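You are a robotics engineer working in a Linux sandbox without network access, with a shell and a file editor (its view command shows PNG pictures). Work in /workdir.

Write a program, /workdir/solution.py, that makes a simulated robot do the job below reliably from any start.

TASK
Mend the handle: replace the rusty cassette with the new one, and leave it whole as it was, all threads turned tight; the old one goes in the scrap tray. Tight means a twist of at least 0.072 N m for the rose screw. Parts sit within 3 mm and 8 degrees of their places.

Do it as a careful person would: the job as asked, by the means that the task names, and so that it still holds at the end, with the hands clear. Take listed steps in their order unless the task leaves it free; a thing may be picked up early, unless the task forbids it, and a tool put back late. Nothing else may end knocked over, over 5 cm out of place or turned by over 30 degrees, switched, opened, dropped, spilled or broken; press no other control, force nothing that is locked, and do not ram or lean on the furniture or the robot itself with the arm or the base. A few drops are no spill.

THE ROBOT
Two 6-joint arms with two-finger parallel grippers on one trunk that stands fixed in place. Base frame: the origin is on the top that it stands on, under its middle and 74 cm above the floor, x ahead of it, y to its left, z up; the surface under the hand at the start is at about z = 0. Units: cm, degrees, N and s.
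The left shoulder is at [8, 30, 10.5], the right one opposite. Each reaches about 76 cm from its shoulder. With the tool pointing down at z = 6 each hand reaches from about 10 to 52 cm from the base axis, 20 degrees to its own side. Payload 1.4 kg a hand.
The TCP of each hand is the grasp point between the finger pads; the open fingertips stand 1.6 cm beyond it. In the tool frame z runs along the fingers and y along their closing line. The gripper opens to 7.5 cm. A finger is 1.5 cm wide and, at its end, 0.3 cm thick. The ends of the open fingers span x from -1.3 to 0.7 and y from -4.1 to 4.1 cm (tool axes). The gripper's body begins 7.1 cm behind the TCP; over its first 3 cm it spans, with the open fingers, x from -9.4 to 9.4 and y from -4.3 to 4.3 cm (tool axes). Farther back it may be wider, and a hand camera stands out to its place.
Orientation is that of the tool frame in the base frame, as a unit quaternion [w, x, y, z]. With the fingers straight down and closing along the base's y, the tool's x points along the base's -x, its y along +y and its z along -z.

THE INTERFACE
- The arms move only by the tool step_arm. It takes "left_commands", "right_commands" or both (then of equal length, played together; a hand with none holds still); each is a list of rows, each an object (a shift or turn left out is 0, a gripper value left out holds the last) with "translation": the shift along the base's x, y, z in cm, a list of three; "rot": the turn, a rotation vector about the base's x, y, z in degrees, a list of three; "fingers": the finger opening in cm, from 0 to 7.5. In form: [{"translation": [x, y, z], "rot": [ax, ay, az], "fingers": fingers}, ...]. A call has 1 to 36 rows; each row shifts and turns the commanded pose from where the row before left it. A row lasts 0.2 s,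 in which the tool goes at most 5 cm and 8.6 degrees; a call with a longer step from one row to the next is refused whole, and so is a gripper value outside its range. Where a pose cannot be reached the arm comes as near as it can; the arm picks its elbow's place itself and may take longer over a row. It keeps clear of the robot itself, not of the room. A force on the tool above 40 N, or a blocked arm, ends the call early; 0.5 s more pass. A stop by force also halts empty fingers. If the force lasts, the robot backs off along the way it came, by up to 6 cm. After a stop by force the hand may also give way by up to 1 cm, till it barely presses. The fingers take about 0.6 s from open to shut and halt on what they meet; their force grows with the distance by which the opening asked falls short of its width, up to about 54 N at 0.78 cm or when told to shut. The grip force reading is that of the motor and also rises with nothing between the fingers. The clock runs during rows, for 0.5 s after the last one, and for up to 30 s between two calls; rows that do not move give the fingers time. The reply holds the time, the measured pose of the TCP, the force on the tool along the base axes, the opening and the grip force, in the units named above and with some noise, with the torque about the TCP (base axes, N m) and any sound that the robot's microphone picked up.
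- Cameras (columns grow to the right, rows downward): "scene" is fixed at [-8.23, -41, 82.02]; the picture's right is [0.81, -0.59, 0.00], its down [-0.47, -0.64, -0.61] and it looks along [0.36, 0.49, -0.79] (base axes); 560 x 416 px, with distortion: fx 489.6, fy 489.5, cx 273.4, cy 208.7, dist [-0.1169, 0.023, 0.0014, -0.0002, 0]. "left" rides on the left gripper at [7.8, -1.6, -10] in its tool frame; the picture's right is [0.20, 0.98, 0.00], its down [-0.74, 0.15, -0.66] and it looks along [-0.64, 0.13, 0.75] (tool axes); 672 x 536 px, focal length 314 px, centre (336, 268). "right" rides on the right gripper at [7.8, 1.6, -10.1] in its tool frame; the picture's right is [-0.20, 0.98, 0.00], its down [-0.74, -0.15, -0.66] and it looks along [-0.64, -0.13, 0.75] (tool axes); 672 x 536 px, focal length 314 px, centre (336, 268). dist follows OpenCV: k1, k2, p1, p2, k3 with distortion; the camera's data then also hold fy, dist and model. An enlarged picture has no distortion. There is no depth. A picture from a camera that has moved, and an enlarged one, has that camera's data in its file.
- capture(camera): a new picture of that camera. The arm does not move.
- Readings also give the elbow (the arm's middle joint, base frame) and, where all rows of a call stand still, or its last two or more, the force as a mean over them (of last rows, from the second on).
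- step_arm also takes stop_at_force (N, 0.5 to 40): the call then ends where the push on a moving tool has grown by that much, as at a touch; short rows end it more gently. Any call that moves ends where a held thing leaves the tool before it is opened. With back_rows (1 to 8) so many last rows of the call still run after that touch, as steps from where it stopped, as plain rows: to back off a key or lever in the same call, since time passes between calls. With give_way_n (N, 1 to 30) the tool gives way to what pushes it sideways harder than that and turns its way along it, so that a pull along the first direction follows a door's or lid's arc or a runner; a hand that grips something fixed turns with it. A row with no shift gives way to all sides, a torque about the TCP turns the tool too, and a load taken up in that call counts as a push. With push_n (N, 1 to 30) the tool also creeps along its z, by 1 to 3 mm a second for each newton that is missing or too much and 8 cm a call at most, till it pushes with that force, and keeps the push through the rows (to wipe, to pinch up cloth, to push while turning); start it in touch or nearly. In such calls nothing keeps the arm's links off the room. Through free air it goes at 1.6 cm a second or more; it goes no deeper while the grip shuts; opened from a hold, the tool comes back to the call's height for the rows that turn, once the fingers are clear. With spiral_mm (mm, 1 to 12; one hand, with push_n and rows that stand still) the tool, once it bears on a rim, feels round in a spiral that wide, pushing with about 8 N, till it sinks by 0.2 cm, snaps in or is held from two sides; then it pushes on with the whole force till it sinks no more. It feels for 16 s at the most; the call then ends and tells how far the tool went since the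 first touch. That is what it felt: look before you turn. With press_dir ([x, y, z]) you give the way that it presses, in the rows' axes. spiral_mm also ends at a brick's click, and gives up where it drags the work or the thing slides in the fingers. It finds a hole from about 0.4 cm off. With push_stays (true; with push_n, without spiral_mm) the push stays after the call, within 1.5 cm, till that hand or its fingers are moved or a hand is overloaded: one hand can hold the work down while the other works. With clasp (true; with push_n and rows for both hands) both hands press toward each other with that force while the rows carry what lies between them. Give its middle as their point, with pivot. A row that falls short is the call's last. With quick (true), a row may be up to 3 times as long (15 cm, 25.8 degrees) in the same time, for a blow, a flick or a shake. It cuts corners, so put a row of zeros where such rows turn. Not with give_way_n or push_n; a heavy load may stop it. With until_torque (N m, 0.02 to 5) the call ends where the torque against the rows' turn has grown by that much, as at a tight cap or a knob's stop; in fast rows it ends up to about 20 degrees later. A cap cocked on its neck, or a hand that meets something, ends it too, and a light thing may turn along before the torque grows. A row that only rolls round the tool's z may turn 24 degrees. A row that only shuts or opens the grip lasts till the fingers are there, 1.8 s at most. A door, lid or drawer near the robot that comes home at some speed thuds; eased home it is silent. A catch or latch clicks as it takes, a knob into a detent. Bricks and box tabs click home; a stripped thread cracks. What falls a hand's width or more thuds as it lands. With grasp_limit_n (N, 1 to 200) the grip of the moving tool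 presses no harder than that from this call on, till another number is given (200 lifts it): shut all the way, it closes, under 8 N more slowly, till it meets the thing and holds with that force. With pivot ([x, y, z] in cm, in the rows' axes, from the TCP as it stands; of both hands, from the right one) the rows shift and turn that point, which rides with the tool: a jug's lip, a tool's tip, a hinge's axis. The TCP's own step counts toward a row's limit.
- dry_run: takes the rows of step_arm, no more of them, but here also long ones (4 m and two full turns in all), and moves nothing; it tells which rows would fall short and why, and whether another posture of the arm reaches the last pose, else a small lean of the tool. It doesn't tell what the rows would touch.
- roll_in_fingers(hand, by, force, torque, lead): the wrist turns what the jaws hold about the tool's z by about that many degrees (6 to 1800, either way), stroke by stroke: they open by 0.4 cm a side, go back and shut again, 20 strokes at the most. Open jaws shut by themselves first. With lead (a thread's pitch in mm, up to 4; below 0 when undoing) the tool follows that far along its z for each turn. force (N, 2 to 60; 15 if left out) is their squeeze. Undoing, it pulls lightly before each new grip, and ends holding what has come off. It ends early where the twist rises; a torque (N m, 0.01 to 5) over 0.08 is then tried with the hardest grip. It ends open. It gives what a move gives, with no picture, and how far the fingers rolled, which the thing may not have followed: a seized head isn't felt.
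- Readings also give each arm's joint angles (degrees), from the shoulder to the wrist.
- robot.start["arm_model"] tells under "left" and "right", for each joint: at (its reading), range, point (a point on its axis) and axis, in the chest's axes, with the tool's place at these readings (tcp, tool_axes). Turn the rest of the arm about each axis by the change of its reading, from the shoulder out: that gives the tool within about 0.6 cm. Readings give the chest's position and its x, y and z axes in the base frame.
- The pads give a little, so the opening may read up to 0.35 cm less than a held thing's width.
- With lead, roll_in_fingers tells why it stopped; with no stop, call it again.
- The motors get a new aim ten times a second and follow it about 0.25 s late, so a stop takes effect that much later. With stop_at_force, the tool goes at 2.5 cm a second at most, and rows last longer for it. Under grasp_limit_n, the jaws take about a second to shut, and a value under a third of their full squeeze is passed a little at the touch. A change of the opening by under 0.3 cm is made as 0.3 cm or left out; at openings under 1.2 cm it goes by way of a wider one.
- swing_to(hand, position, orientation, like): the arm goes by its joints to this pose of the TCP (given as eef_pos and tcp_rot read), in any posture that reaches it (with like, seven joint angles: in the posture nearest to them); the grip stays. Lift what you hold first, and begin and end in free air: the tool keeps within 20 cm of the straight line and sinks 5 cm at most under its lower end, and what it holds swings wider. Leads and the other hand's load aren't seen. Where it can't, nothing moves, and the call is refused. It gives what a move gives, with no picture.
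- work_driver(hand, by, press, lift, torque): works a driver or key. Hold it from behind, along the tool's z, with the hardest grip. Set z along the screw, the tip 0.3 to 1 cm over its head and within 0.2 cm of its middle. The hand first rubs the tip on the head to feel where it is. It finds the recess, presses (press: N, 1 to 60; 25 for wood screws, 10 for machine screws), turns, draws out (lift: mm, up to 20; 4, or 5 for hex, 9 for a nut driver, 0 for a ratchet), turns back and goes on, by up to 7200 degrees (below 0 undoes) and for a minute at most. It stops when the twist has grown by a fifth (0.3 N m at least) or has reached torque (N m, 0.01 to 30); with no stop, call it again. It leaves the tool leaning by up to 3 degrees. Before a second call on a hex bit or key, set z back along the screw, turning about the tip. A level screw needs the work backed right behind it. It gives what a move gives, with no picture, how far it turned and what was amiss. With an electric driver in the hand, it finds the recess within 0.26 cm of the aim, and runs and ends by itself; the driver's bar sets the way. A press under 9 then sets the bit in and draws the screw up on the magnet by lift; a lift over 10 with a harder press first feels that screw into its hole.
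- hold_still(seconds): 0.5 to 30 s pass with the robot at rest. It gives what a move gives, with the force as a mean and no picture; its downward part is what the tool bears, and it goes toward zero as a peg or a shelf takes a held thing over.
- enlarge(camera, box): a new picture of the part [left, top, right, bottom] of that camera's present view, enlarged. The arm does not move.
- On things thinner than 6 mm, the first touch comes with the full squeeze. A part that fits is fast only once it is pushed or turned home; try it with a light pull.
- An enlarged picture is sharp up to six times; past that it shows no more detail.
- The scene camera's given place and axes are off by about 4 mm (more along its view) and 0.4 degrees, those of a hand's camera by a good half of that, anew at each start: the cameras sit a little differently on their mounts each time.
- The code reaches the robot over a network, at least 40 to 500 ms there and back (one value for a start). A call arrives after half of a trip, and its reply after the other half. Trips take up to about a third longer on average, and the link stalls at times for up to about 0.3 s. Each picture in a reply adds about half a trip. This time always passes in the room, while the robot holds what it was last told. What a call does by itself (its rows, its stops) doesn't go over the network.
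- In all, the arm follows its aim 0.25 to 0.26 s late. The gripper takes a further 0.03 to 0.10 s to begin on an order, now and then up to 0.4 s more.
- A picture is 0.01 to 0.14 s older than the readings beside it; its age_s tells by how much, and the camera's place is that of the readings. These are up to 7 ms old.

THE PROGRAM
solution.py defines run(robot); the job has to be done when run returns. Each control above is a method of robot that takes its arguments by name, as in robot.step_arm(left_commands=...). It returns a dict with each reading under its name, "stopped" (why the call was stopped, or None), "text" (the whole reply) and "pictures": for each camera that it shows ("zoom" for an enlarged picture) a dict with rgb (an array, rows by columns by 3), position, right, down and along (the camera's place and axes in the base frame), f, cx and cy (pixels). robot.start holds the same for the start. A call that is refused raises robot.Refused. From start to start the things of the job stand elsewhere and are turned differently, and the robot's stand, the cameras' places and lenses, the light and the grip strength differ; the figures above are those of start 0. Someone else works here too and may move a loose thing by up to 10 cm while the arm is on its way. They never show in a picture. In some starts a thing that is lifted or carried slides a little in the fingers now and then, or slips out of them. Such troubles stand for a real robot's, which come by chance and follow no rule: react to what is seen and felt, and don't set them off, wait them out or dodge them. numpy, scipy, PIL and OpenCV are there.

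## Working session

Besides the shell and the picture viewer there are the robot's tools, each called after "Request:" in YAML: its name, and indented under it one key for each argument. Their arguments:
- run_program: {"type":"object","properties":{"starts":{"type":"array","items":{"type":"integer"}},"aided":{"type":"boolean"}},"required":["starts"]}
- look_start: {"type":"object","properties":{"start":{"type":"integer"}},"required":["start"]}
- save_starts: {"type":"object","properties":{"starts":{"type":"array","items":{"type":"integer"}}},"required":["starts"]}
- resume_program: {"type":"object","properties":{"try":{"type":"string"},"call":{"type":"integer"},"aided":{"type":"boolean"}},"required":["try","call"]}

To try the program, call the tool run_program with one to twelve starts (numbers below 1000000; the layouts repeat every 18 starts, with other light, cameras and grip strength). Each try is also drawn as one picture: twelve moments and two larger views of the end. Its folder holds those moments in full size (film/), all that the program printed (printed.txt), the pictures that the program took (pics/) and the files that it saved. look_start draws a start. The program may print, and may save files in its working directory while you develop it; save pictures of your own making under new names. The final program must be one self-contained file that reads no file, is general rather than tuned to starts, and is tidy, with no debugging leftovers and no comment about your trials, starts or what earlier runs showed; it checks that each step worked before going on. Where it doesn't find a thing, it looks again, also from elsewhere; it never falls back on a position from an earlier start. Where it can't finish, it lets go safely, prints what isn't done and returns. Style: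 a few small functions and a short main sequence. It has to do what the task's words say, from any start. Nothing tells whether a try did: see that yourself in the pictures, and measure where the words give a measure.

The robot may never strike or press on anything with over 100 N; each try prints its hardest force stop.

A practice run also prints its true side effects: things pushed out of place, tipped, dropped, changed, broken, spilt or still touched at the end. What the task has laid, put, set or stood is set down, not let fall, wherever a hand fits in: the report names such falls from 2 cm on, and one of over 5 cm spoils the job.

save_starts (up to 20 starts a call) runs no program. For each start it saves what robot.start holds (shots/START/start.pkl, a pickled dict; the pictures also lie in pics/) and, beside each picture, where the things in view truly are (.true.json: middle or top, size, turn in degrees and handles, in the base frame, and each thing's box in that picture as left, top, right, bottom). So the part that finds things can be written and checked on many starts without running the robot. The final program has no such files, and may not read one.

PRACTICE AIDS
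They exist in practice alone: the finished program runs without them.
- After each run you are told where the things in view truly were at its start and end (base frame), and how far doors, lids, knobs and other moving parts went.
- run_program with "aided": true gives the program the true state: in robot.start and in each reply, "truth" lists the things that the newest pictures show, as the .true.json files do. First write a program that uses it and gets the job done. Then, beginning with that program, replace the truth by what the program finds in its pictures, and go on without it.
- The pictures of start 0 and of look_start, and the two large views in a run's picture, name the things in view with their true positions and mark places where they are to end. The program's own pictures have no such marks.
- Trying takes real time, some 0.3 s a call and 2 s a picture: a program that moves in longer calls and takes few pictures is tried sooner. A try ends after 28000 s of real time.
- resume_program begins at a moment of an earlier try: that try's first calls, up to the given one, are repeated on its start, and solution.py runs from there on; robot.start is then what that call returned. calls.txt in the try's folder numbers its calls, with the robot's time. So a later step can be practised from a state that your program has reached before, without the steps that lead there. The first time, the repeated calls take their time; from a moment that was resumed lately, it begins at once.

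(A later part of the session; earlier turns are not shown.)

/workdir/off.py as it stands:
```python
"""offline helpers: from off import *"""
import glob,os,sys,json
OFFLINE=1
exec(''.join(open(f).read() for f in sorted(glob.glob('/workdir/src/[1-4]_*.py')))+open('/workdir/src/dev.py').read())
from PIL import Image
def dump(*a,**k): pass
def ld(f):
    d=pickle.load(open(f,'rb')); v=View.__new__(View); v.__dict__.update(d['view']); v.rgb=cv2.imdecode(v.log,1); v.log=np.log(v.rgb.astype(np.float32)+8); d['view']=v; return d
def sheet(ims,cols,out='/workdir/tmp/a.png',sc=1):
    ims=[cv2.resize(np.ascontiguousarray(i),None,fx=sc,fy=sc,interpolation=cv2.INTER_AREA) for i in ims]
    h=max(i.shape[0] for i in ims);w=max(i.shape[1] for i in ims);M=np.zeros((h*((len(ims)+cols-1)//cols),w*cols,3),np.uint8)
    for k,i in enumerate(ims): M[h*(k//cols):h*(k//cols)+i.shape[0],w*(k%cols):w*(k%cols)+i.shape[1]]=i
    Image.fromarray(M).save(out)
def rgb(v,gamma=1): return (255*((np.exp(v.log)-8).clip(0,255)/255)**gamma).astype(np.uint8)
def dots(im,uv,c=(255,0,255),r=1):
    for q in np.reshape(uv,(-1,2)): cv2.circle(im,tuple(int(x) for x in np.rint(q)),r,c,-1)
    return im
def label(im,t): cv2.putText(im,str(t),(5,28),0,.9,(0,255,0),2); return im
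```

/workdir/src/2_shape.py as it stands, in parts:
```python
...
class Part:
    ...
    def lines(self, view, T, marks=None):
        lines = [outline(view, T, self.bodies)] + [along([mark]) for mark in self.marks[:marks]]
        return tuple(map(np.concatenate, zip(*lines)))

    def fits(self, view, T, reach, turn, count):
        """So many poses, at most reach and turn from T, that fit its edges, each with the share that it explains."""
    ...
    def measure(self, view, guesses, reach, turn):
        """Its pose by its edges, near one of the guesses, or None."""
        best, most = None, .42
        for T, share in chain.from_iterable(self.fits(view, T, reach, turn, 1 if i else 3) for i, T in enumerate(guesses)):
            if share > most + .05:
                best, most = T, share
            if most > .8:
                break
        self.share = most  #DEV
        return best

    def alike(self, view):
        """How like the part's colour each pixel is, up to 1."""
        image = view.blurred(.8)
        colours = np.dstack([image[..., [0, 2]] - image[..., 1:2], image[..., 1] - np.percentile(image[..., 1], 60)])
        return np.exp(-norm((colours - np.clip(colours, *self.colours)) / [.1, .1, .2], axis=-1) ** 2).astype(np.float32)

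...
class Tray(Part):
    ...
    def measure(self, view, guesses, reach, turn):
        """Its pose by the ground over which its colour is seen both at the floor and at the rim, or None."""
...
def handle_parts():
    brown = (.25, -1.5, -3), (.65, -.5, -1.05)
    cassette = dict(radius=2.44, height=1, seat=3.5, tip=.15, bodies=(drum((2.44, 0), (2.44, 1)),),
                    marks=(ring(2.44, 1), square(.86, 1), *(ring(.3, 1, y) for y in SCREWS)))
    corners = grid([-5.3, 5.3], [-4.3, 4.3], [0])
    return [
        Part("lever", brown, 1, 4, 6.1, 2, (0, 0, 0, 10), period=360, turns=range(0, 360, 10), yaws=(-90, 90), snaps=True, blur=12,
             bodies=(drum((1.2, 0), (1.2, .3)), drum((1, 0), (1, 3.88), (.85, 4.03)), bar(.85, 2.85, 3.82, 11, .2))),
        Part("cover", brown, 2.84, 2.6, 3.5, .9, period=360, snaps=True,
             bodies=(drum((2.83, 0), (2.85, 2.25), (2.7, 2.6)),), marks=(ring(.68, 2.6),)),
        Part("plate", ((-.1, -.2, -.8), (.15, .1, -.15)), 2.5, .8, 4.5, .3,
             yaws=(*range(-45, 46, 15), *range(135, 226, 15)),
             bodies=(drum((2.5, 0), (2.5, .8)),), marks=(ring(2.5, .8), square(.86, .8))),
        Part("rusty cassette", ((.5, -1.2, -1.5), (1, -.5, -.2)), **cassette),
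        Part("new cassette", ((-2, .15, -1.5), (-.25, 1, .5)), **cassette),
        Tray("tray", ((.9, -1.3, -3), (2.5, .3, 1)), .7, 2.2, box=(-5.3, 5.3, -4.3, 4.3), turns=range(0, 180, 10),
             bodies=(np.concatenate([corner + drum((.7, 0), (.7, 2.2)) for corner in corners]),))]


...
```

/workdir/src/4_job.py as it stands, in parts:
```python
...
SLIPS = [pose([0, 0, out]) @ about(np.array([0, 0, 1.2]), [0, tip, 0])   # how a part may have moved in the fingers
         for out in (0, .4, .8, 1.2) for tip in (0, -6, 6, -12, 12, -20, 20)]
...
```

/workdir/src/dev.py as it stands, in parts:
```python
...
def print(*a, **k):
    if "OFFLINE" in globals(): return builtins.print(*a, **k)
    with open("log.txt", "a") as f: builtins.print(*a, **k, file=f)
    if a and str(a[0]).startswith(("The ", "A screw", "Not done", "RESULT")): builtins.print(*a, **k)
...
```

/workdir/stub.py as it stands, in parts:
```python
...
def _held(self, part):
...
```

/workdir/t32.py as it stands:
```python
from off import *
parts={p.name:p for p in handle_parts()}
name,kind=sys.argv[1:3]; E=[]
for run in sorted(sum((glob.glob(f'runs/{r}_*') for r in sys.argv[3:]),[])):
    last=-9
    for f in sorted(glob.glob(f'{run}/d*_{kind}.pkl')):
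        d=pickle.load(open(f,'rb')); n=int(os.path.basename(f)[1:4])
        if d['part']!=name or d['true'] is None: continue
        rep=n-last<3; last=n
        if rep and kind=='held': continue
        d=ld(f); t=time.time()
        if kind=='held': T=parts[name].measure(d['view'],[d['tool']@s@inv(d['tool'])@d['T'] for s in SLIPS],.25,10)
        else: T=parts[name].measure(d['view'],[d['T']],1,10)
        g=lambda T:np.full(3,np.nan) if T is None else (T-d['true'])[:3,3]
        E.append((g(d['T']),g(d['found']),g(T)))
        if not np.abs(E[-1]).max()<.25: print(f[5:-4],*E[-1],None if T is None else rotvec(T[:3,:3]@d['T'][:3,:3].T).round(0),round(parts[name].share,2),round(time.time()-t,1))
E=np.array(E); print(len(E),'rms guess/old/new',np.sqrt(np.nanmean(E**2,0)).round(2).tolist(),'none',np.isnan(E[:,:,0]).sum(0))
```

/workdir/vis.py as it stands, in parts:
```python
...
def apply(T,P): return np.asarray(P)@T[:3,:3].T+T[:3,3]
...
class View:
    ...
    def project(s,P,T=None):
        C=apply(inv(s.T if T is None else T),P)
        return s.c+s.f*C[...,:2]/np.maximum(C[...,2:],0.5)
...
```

```bash
cd /workdir; python3 - <<'E'
p='src/2_shape.py'; s=open(p).read()
a=s.index("        best, most = None, .42"); b=s.index("    def alike")
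s=s[:a]+'''        best, most = None, 0
        for i, guess in enumerate(guesses):
            for T, share in self.fits(view, guess, reach, turn, 1 if i else 3):
                score = share - .12 * min(norm((T - guess)[:3, 3]) / reach, 1.5)
                if share > .47 and score > most + .05:
                    best, most = T, score
                    self.share = share  #DEV
                    if share > .85:
                        return best
        return best

'''+s[b:]
open(p,'w').write(s)
E
sed -i 's/round(parts\[name\].share,2)/round(getattr(parts[name],"share",0),2)/' t32.py
(OMP_NUM_THREADS=1 python3 t32.py lever held 060 058 054 > tmp/o1 &  (for p in cover "new cassette" "rusty cassette"; do OMP_NUM_THREADS=1 python3 t32.py "$p" held 060 058 054; done; OMP_NUM_THREADS=1 python3 t32.py plate held 054) > tmp/o2; wait); cat tmp/o1 tmp/o2
```

```text
054_start203/d086_held [ 0.15 -0.19  0.09] [ 0.07  0.04 -0.02] [ 0.13  0.06 -0.28] [ 1. -0. -0.] 0.69 4.3
054_start205/d011_held [0.13 0.03 0.5 ] [ 0.03 -0.11  0.6 ] [0.05 0.15 0.1 ] [-1.  1.  0.] 0.78 3.4
054_start208/d011_held [-0.11 -0.04 -0.01] [ 0.04  0.25 -0.4 ] [ 0.    0.08 -0.01] [ 6. -0.  2.] 0.62 3.8
054_start208/d090_held [-0.08 -0.03  0.76] [-0.01 -0.11  0.83] [ 0.03 -0.04  0.72] [-1. -1.  2.] 0.71 3.7
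054_start209/d100_held [ 0.08 -0.23  0.04] [ 0.04 -0.05  0.09] [ 0.07  0.03 -0.34] [0. 0. 0.] 0.75 4.0
058_start214/d014_held [0.06 0.06 0.27] [ 0.18 -0.69 -0.79] [ 0.05 -0.24 -0.12] [0. 0. 1.] 0.56 3.2
060_start224/d105_held [-0.03 -0.19  0.03] [ 0.09  0.3  -0.46] [-0.03  0.06  0.06] [ 6. -0.  3.] 0.57 3.5
060_start232/d014_held [0.11 0.29 0.42] [0.07 0.27 0.28] [0.09 0.41 0.4 ] [-0. -1.  1.] 0.49 3.7
060_start232/d105_held [ 0.02  0.04 -0.06] [ 0.07 -0.49 -0.59] [-0.08 -0.08 -0.06] [-0.  1.  0.] 0.6 4.3
060_start235/d107_held [-0.03  0.04 -0.01] [ 0.08 -0.04  0.07] [ 0.1   0.28 -0.42] [5. 0. 2.] 0.75 3.5
50 rms guess/old/new [[0.09, 0.1, 0.17], [0.06, 0.16, 0.24], [0.06, 0.12, 0.16]] none [0 0 0]
058_start221/d014_held [0.27 0.25 0.11] [0.06 0.04 0.08] [0.05 0.04 0.08] [ 1. -1. -0.] 0.88 0.1
060_start229/d169_held [-0.05 -0.02 -0.26] [-0.   -0.06 -0.07] [ 0.   -0.06 -0.08] [-0.  0.  0.] 0.91 0.1
060_start231/d127_held [ 0.27 -0.21  0.02] [0.02 0.04 0.05] [0.02 0.04 0.05] [-0.  0. -0.] 0.89 0.1
49 rms guess/old/new [[0.09, 0.09, 0.09], [0.04, 0.04, 0.05], [0.05, 0.04, 0.05]] none [0 0 0]
054_start207/d028_held [-0.11 -0.01  0.85] [0.05 0.07 0.85] [0.05 0.07 0.85] [  6. -11.  -1.] 0.84 6.7
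060_start235/d038_held [-0.02  0.06  0.26] [-0.03  0.    0.07] [-0.03  0.    0.07] [ 0.  0. -0.] 0.88 0.2
25 rms guess/old/new [[0.08, 0.09, 0.19], [0.05, 0.04, 0.18], [0.05, 0.04, 0.18]] none [0 0 0]
054_start200/d037_held [-0.01 -0.35 -0.25] [-0.03 -0.35 -0.26] [-0.03 -0.35 -0.26] [-0.  0. -0.] 0.88 0.2
054_start200/d043_held [-0.04 -0.43 -0.03] [-0.08 -0.39 -0.17] [-0.09 -0.39 -0.17] [ 0.  0. -0.] 0.87 0.2
054_start201/d035_held [-0.19 -0.06 -0.23] [-0.19 -0.05 -0.34] [-0.19 -0.05 -0.34] [ 0. -0.  0.] 0.88 0.2
054_start203/d021_held [-0.6  -0.21 -0.27] [-0.6  -0.19 -0.26] [-0.6  -0.19 -0.26] [-0.  0.  0.] 0.87 0.2
054_start204/d021_held [-0.13 -0.36 -0.24] [-0.09 -0.33 -0.23] [-0.09 -0.33 -0.23] [ 0.  0. -0.] 0.86 0.2
054_start206/d023_held [ 0.13 -0.62 -0.49] [ 0.1  -0.64 -0.49] [ 0.1  -0.64 -0.49] [0. 0. 0.] 0.86 0.2
054_start207/d025_held [ 0.01 -0.33 -0.11] [-0.05 -0.26 -0.14] [-0.05 -0.26 -0.14] [-0. -0.  0.] 0.87 0.2
054_start209/d030_held [ 0.03 -0.38 -0.1 ] [-0.08 -0.34 -0.11] [-0.08 -0.34 -0.11] [-0.  0.  0.] 0.88 0.2
060_start224/d032_held [-0.05 -0.31  0.03] [-0.06 -0.31  0.01] [-0.06 -0.31  0.01] [ 0.  0. -1.] 0.88 0.2
060_start225/d027_held [ 0.15 -0.42 -0.15] [ 0.08 -0.4  -0.19] [ 0.08 -0.4  -0.19] [ 0. -0.  3.] 0.86 0.2
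060_start226/d022_held [-0.34 -0.16 -0.32] [-0.41 -0.15 -0.38] [-0.41 -0.15 -0.38] [0. 0. 0.] 0.88 0.2
060_start229/d021_held [-0.09  0.11  0.31] [-0.1   0.03  0.29] [-0.1   0.03  0.29] [-0.  0. -0.] 0.83 7.1
060_start230/d022_held [-0.68  0.09 -0.18] [-0.32 -0.02 -0.18] [-0.33 -0.02 -0.18] [-0. -0. -0.] 0.88 0.2
060_start231/d025_held [-0.18 -0.29 -0.17] [-0.19 -0.35 -0.13] [-0.19 -0.35 -0.13] [ 0.  0. -1.] 0.85 5.5
060_start233/d027_held [-0.04 -0.36 -0.06] [-0.14 -0.33 -0.22] [-0.14 -0.33 -0.22] [0. 0. 0.] 0.85 0.2
060_start235/d021_held [-0.26 -0.36 -0.22] [-0.2  -0.38 -0.14] [-0.2  -0.38 -0.14] [ 0.  0. -0.] 0.85 5.7
060_start235/d035_held [-0.13 -0.35  0.13] [-0.12 -0.37  0.23] [-0.12 -0.37  0.23] [-0.  0.  0.] 0.85 0.2
30 rms guess/old/new [[0.2, 0.27, 0.19], [0.18, 0.26, 0.21], [0.18, 0.26, 0.21]] none [0 0 0]
054_start200/d019_held [ 0.03 -0.1   0.27] [-0.   -0.12  0.17] [-0.   -0.12  0.17] [-0. -0.  0.] 0.82 5.3
054_start205/d030_held [ 0.27 -0.14 -0.03] [ 0.07 -0.03  0.01] [ 0.07 -0.03  0.01] [0. 0. 1.] 0.83 5.5
114 rms guess/old/new [[0.07, 0.07, 0.07], [0.04, 0.04, 0.07], [0.04, 0.04, 0.07]] none [0 0 0]
```

```bash
cd /workdir; cat > t31.py <<'E'
from off import *
lever=handle_parts()[0]; ims=[]
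for f in sys.argv[1:]:
    d=ld(f'runs/{f}_held.pkl'); v=d['view']; im=cv2.resize(rgb(v,.45),None,fx=2,fy=2,interpolation=cv2.INTER_CUBIC)
    T=lever.measure(v,[d['tool']@s@inv(d['tool'])@d['T'] for s in SLIPS],.25,10)
    dots(im,2*v.project(apply(T,lever.lines(v,T)[0][::2]))+.5)
    dots(im,2*v.project(apply(d['true'],lever.lines(v,d['true'])[0][::2]))+.5,(0,255,0))
    c=(2*v.project(apply(T,[0,0,3]))).astype(int); x0=np.clip(c[0]-300,0,744); y0=np.clip(c[1]-350,0,272)
    print(f,[t for t in d['truth'] if t['name']=='door lever'][0])
    ims.append(label(im[y0:y0+800,x0:x0+600].copy(),f))
sheet(ims,3)
E
OMP_NUM_THREADS=1 python3 t31.py 054_start208/d090 060_start235/d107 060_start232/d014 | cut -c1-260
```

```text
054_start208/d090 {'name': 'door lever', 'centre': [33.1, -7.7, 11.4], 'size': [12.1, 2.2, 4.0], 'yaw': -89.0, 'tilt': 4, 'foot_top_z': [9.0, 13.8]}
060_start235/d107 {'name': 'door lever', 'centre': [27.8, 2.4, 11.5], 'size': [12.1, 2.2, 4.0], 'yaw': -90.0, 'tilt': 0, 'foot_top_z': [9.4, 13.5]}
060_start232/d014 {'name': 'door lever', 'centre': [27.1, -0.3, 5.6], 'size': [12.1, 2.2, 4.0], 'yaw': -90.0, 'tilt': 0, 'foot_top_z': [3.6, 7.7]}
```

View /workdir/tmp/a.png

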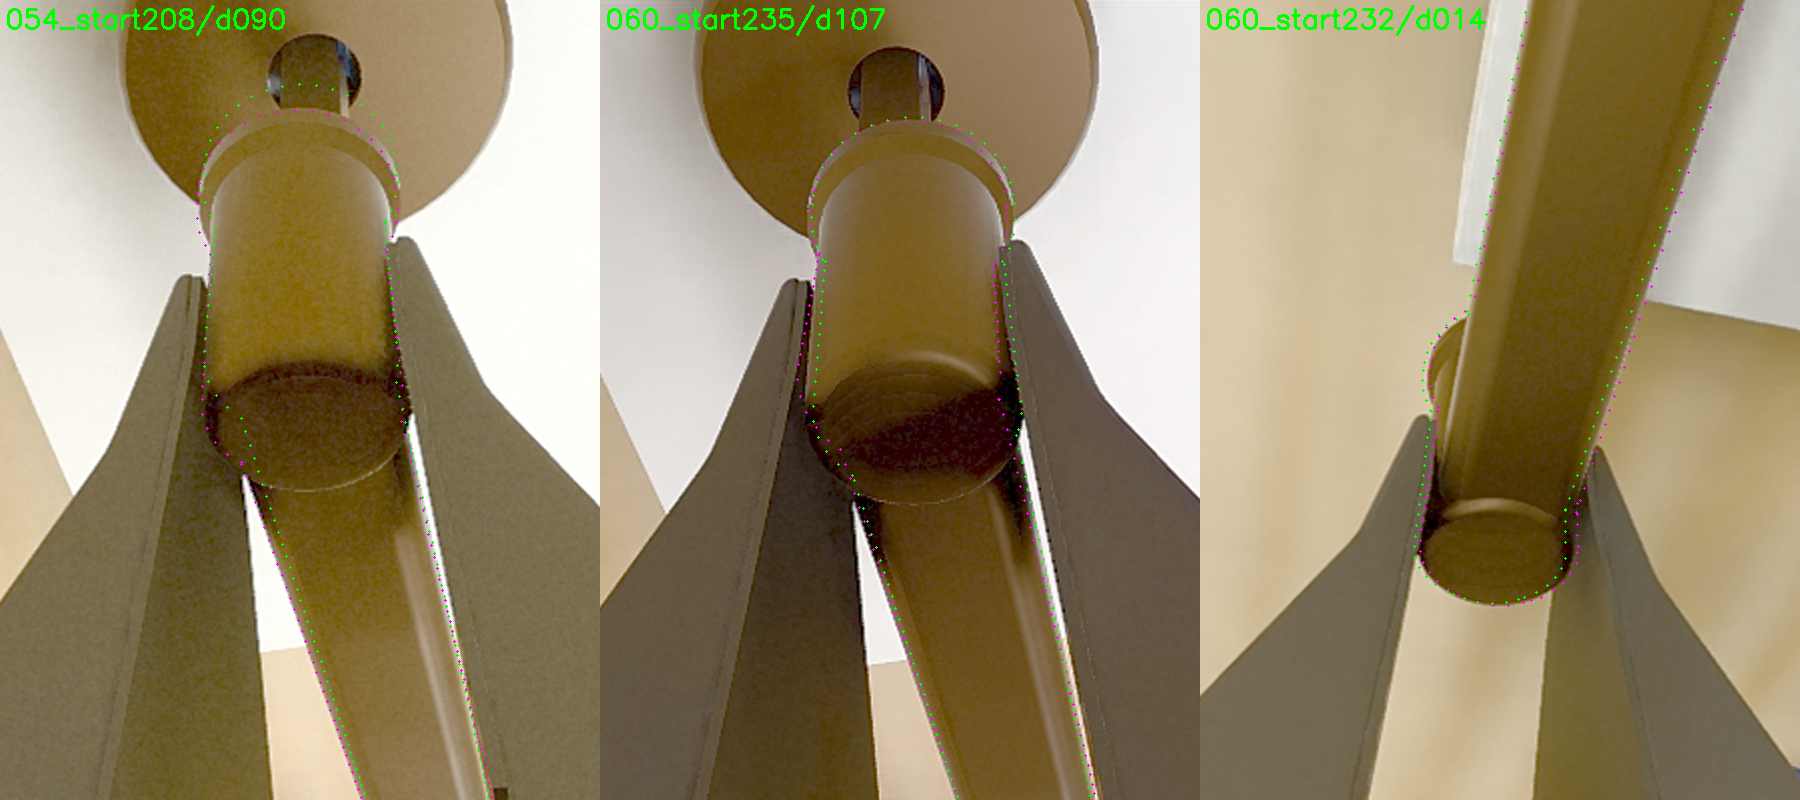

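```bash
cd /workdir; sed -i 's/score > most + .05:/score > most + self.blur \/ 50:/' src/2_shape.py; sed -i 's/snaps=True, blur=12,/snaps=True, blur=14,/' src/2_shape.py; OMP_NUM_THREADS=1 python3 t32.py lever held 060 058 054; L=runs/060_start226/log.txt; n=$(grep -n "slid in" $L | head -1 | cut -d: -f1); sed -n "$((n-14)),$((n+4))p" $L | cut -c1-200; echo; L=runs/060_start230/log.txt; n=$(grep -n "stopped on its way" $L | head -1 | cut -d: -f1); sed -n "$((n-12)),$((n+30))p" $L | cut -c1-200
```

```text
054_start205/d011_held [0.13 0.03 0.5 ] [ 0.03 -0.11  0.6 ] [0.11 0.03 0.49] [ 0. -1.  1.] 0.62 3.2
054_start208/d011_held [-0.11 -0.04 -0.01] [ 0.04  0.25 -0.4 ] [ 0.01  0.08 -0.02] [ 6. -0.  2.] 0.63 3.3
054_start208/d090_held [-0.08 -0.03  0.76] [-0.01 -0.11  0.83] [ 0.03 -0.03  0.74] [-0. -1.  2.] 0.64 3.6
058_start214/d014_held [0.06 0.06 0.27] [ 0.18 -0.69 -0.79] [ 0.05 -0.24 -0.11] [0. 0. 1.] 0.57 3.5
060_start224/d105_held [-0.03 -0.19  0.03] [ 0.09  0.3  -0.46] [-0.04 -0.19  0.04] [ 1. -0. -0.] 0.47 3.4
060_start232/d014_held [0.11 0.29 0.42] [0.07 0.27 0.28] [-0.02 -0.22  0.48] [-12.  -0.  -2.] 0.49 3.1
060_start232/d105_held [ 0.02  0.04 -0.06] [ 0.07 -0.49 -0.59] [-0.08 -0.08 -0.06] [-0.  1.  0.] 0.58 3.2
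50 rms guess/old/new [[0.09, 0.1, 0.17], [0.06, 0.16, 0.24], [0.06, 0.09, 0.16]] none [0 0 0]
   door right 4 of 4 0.2 [-0.    0.01 -0.01] [0.01 0.01 0.02]
HEADS 6.2 [array([ 0.02, -0.01,  0.  ]), array([ 0.02, -0.02,  0.  ])]
truly          [([0.0, 0.0, 4.0], 0, 3.5, 90.0), ([0.0, 0.0, 4.9], 0, 4.5, 91.0), ([0.0, -1.8, 4.7], 0, 3.3, 86.0), ([0.0, 1.8, 4.7], 0, 3.3, 81.0)] [ 1.2 -0.5  0.6]
=== STEP 14 bring after call 423 t 702.7
PLAN plate right yaw 30 lean 0 702.7 call 423
   door right 4 of 4 0.9 [ 0.   -0.05 -0.01] [-0.04 -0.   -0.04]
   see plate [-0.03 -0.1   4.56] -180 -> [-0.    0.06 -0.01] [ 0.  0. -0.] 0.9 | err [-0.  -0.   0.1] -1 
   lowered [ 1.  -0.4  0.5] [ 0.04 -0.02  0.01] [ 0.14 -0.01  0.14]
   gripped 4.84 [-0.98 -0.25  1.06] [ 0.01 -0.    0.02]
   stop: stopped in row 6 (right hand): the force on the tool changed by as much as was a [-0.04  0.06  7.09]
   lifted 4.88 [ 0.4  0.1 -0.9] [-0.11  0.04  0.23]
   to [-6.44 14.44  3.5 ] -45 yaw -195 717.9 call 435
   door right 2 of 2 0.4 [ 0.05 -0.02 -0.03] [-0.03 -0.02 -0.04]
   see plate [-6.42 14.49  6.9 ] -45 -> [0.05 0.16 0.22] [ 3.1  1.  -2. ] 0.88 | err [ 0.  -0.1  0.3] 0 
The plate: it has slid in the fingers.
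The plate: the hand cannot put it down anywhere.
The plate: the hand cannot put it down anywhere.
The plate: the hand cannot put it down anywhere.
The plate: the hand cannot put it down anywhere.

HEADS 6.2 [array([0.01, 0.01, 0.  ]), array([0.01, 0.02, 0.  ])]
truly          [([0.0, 0.0, 4.0], 0, 3.5, 90.0), ([0.0, 0.0, 4.9], 0, 4.5, -89.0), ([0.0, 1.8, 4.7], 0, 3.3, -118.0), ([0.0, -1.8, 4.7], 0, 3.3, -95.0)] [0.4 0.5 0.6]
=== STEP 16 bring after call 467 t 806.5
PLAN plate right yaw 0 lean 0 806.5 call 467
   door right 4 of 4 0.8 [ 0.01 -0.02  0.04] [ 0.04 -0.05 -0.04]
   see plate [-0.05  0.13  4.5 ] -0 -> [ 0.08 -0.09  0.04] [-0.1 -0.2  0. ] 0.86 | err [0. 0. 0.] -1 
   lowered [0.  0.6 0.9] [-0.15  0.02 -0.21] [0.24 0.05 0.1 ]
   gripped 4.82 [-0.39 -0.2   0.06] [-0.03 -0.06  0.05]
   stop: stopped in row 6 (right hand): the force on the tool changed by as much as was a [0.09 0.03 7.01]
   lifted 4.82 [ 0.1 -0.3 -0.9] [-0.09  0.01  0.08]
   to [-6.44 -5.44  3.5 ] 45 yaw 45 823.3 call 479
   stop: stopped in row 4 (right hand): the held thing left the tool; the commanded pose  [-2.66 -2.03 13.52]
The plate: the right hand was stopped on its way.
   door right 2 of 2 0.5 [-0.   -0.02 -0.03] [-0.13 -0.   -0.02]
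   see plate [0.03 0.03 4.53] 0 -> [-0.09 -0.08 -0.86] [ 4.6 -7.1  0. ] 0.57 | err [-1.1 12.7  3.7] -23 
   see plate [0.  0.  4.5] 0 -> [-0.13 -0.22 -0.36] [-2.   2.3 -0. ] 0.48 | err [-1.1 12.5  4.1] -23 
PLAN plate right yaw -15 lean 0 831.7 call 489
   door right 4 of 4 0.9 [-0.    0.06  0.01] [ 0.15 -0.02  0.05]
   see plate [-0.13 -0.22  4.14] 0 -> [ 0.07  0.2  -0.27] [ 1.7  0.5 -0.1] 0.51 | err [-1.1 12.7  3.9] -23 
   lowered [-0.4  0.2  0.6] [-0.06 -0.1   0.21] [-0.26 -0.13 -0.02]
   gripped 4.76 [-0.08 -0.03 -0.05] [0.03 0.03 0.03]
   lifted 4.76 [-1.6 -0.9 -1.7] [ 0.01 -0.01 -0.01]
   to [-6.44 -5.44  3.5 ] 45 yaw 30 852.8 call 502
   door right 2 of 2 0.2 [ 0.02 -0.01 -0.  ] [-0.01 -0.03 -0.05]
   see plate [-6.65 -5.44  7.04] 45 -> [ 0.22 -0.02 -0.38] [ 2.  -1.5  0.4] 0.74 | err [-7.4  7.2  6.7] 22 
   lowered [0.6 0.6 0.9] [0.03 0.06 0.  ] [-0.1   0.   -0.01]
   see plate [-6.44 -5.44  3.5 ] 45 -> [0.15 0.06 0.  ] [-0.2  0.4 -0.7] 0.84 | err [-7.3  7.3  3.5] 21 
=== STEP 17 bring after call 514 t 870.2
PLAN plate right yaw 74 lean 0 870.2 call 514
   door right 3 of 3 0.3 [ 0.01 -0.04 -0.02] [-0.02 -0.03  0.  ]
   see plate [-6.29 -5.38  3.5 ] 44 -> [-0.1   0.18 -0.08] [ 0.3 -0.2  0.1] 0.82 | err [-7.4  7.5  3.4] 21 
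   lowered [-0.3 -0.4  1. ] [-0.04  0.02  0.17] [-0.16 -0.35 -0.24]
   gripped 4.74 [-0.08 -0.09  0.17] [-0.05  0.    0.05]
   lifted 4.74 [ 0.7  0.5 -1.1] [-0.02 -0.03  0.05]
   to [0.  0.  4.5] 0 yaw 30 883.3 call 523
   door right 2 of 2 0.8 [0.01 0.03 0.03] [ 0.13 -0.07  0.05]
   see plate [-0.07  0.01  9.39] 0 -> [ 0.04 -0.1   0.17] [ 0.   0.1 -0.2] 0.7 | err [-1.  12.6  9.6] -23 
   lowered [ 1.   0.6 -0.4] [0.05 0.13 0.08] [-0.17  0.01 -0.02]
   see plate [0.05 0.13 7.58] -0 -> [ 0.01 -0.    0.  ] [-0.2 -0.2  0. ] 0.72 | err [-0.9 12.8  7.6] -23 
   own [-0.28 -0.11] [-0.28 -0.07] yaw -0.1 push [1. 1.] tilt [ 1.44 -3.  ]
   lowered [ 0.6  0.5 -1.6] [-0.21 -0.12  0.07] [-0.85  0.56  0.32]
   turn 2 0.5 read [-0.21 -0.12  2.27] bend [ 0.01 -0.04 -0.05 -0.3  -0.01 -0.02] turn [ 1.14 -0.55 -0.3 ] [ 0.6  0.5 -1.6]
   see plate [0.2  0.15 6.74] -0 -> [-0.12 -0.01 -0.02] [ 0.5 -1.7 -0. ] 0.58 | err [-0.9 12.8  6.7] -23 
```

```bash
cd /workdir; for d in runs/0{27,28,32,34,35,38,54,58,60}_*; do [ -f $d/log.txt ] && f=$d/log.txt || f=$d/printed.txt; awk -v d=${d#runs/} '/=== STEP/{st=$0; sub(/.*=== STEP /,"",st); sub(/ .*/,"",st)} /^PLAN/{pl=$2} /left the tool/{s=$0; sub(/.*\[/,"[",s); print d, "step",st,pl,"LEFT",s} /slipped out/{print d,"step",st,$0} ' $f; done | cut -c1-120; ls -d runs/0{27,28,32,34,35,38,54,58,60}_* | wc -l
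```

```text
027_start0 step 2 lever LEFT [-0.05 -0.04 12.54]
027_start1 step 8 new LEFT [ -5.38 -18.07   4.95]
027_start12 step 10 plate LEFT [-0.33  1.32  7.52]
027_start4 step 5 cover LEFT [ 0.08 -1.78  7.39]
027_start6 step 4 cover LEFT [-0.    1.85  7.21]
027_start9 step 6 plate LEFT [ 0.17 -0.04  8.68]
028_start2 step 19 plate LEFT [ 0.06 -0.03 10.12]
028_start6 step 17 plate LEFT [2.78 0.21 6.37]
035_start118 step 12 plate LEFT [-0.24  2.01  7.4 ]
035_start123 step 4 lever LEFT [-5.71 -7.8   8.03]
038_start122 step 6 cover LEFT [-0.11  1.66  7.46]
054_start200 step 9 rusty LEFT [16.7  25.53 12.02]
054_start200 step 9 rusty LEFT [15.55 24.25  4.85]
054_start200 step 9 The rusty cassette: it has slipped out of the fingers.
054_start202 step 10 new LEFT [-13.63  -4.02  13.48]
054_start202 step 10 new LEFT [-12.04  -2.7   13.5 ]
054_start205 step 11 The plate: it has slipped out of the fingers.
054_start205 step 11 plate LEFT [ 0.09 -0.03 10.74]
054_start205 step 11 plate LEFT [0.01 0.05 7.36]
054_start205 step 11 The plate: it has slipped out of the fingers.
054_start205 step 11 plate LEFT [-0.87 -1.38  8.  ]
054_start207 step 8 plate LEFT [-0.31  0.21 10.99]
054_start207 step 8 The plate: it has slipped out of the fingers.
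054_start207 step 14 plate LEFT [-0.    0.06 10.77]
054_start207 step 14 The plate: it has slipped out of the fingers.
054_start207 step 15 The plate: it has slipped out of the fingers.
054_start207 step 15 The plate: it has slipped out of the fingers.
054_start209 step 9 rusty LEFT [-0.08 -0.03  9.49]
054_start209 step 9 The rusty cassette: it has slipped out of the fingers.
054_start209 step 16 plate LEFT [-0.02  1.74  7.44]
058_start213 step 5 cover LEFT [-0.02 -0.06  9.87]
058_start213 step 5 The cover: it has slipped out of the fingers.
058_start215 step 8 plate LEFT [0.43 0.12 8.35]
058_start220 step 7 cover LEFT [ 0.14 -1.66  7.74]
058_start220 step 8 plate LEFT [2.04 2.94 7.22]
058_start221 step 6 cover LEFT [-0.06  1.89  7.48]
060_start225 step 10 new LEFT [-2.01 -9.34 13.34]
060_start226 step 6 cover LEFT [-0.06  2.01  7.48]
060_start227 step 18 plate LEFT [0.   1.59 7.38]
060_start230 step 16 plate LEFT [-2.66 -2.03 13.52]
060_start231 step 19 plate LEFT [ 0.04 -1.84  7.56]
060_start233 step 20 cover LEFT [-2.21  4.34 13.44]
060_start235 step 6 cover LEFT [-0.09  1.53  7.67]
96
```

```bash
cd /workdir && wc -l src/*.py && cat build.sh && cat x9.py
```

```text
  106 src/1_geo.py
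  151 src/2_see.py
  272 src/2_shape.py
  277 src/3_hand.py
  593 src/4_job.py
   73 src/dev.py
    8 src/dev_end.py
 1480 total
if [ "$1" = final ]; then cat src/[1-4]_*.py | grep -v '#DEV$' > solution.py; else cat src/[1-4]_*.py src/dev.py $@ src/dev_end.py > solution.py; fi
python3 -m py_compile solution.py
_m = Job.mount
def mount(job, part):
    _m(job, part)
    if part is job.plate:
        for k in range(3):
            job.park(part); _m(job, part)
Job.mount = mount
```

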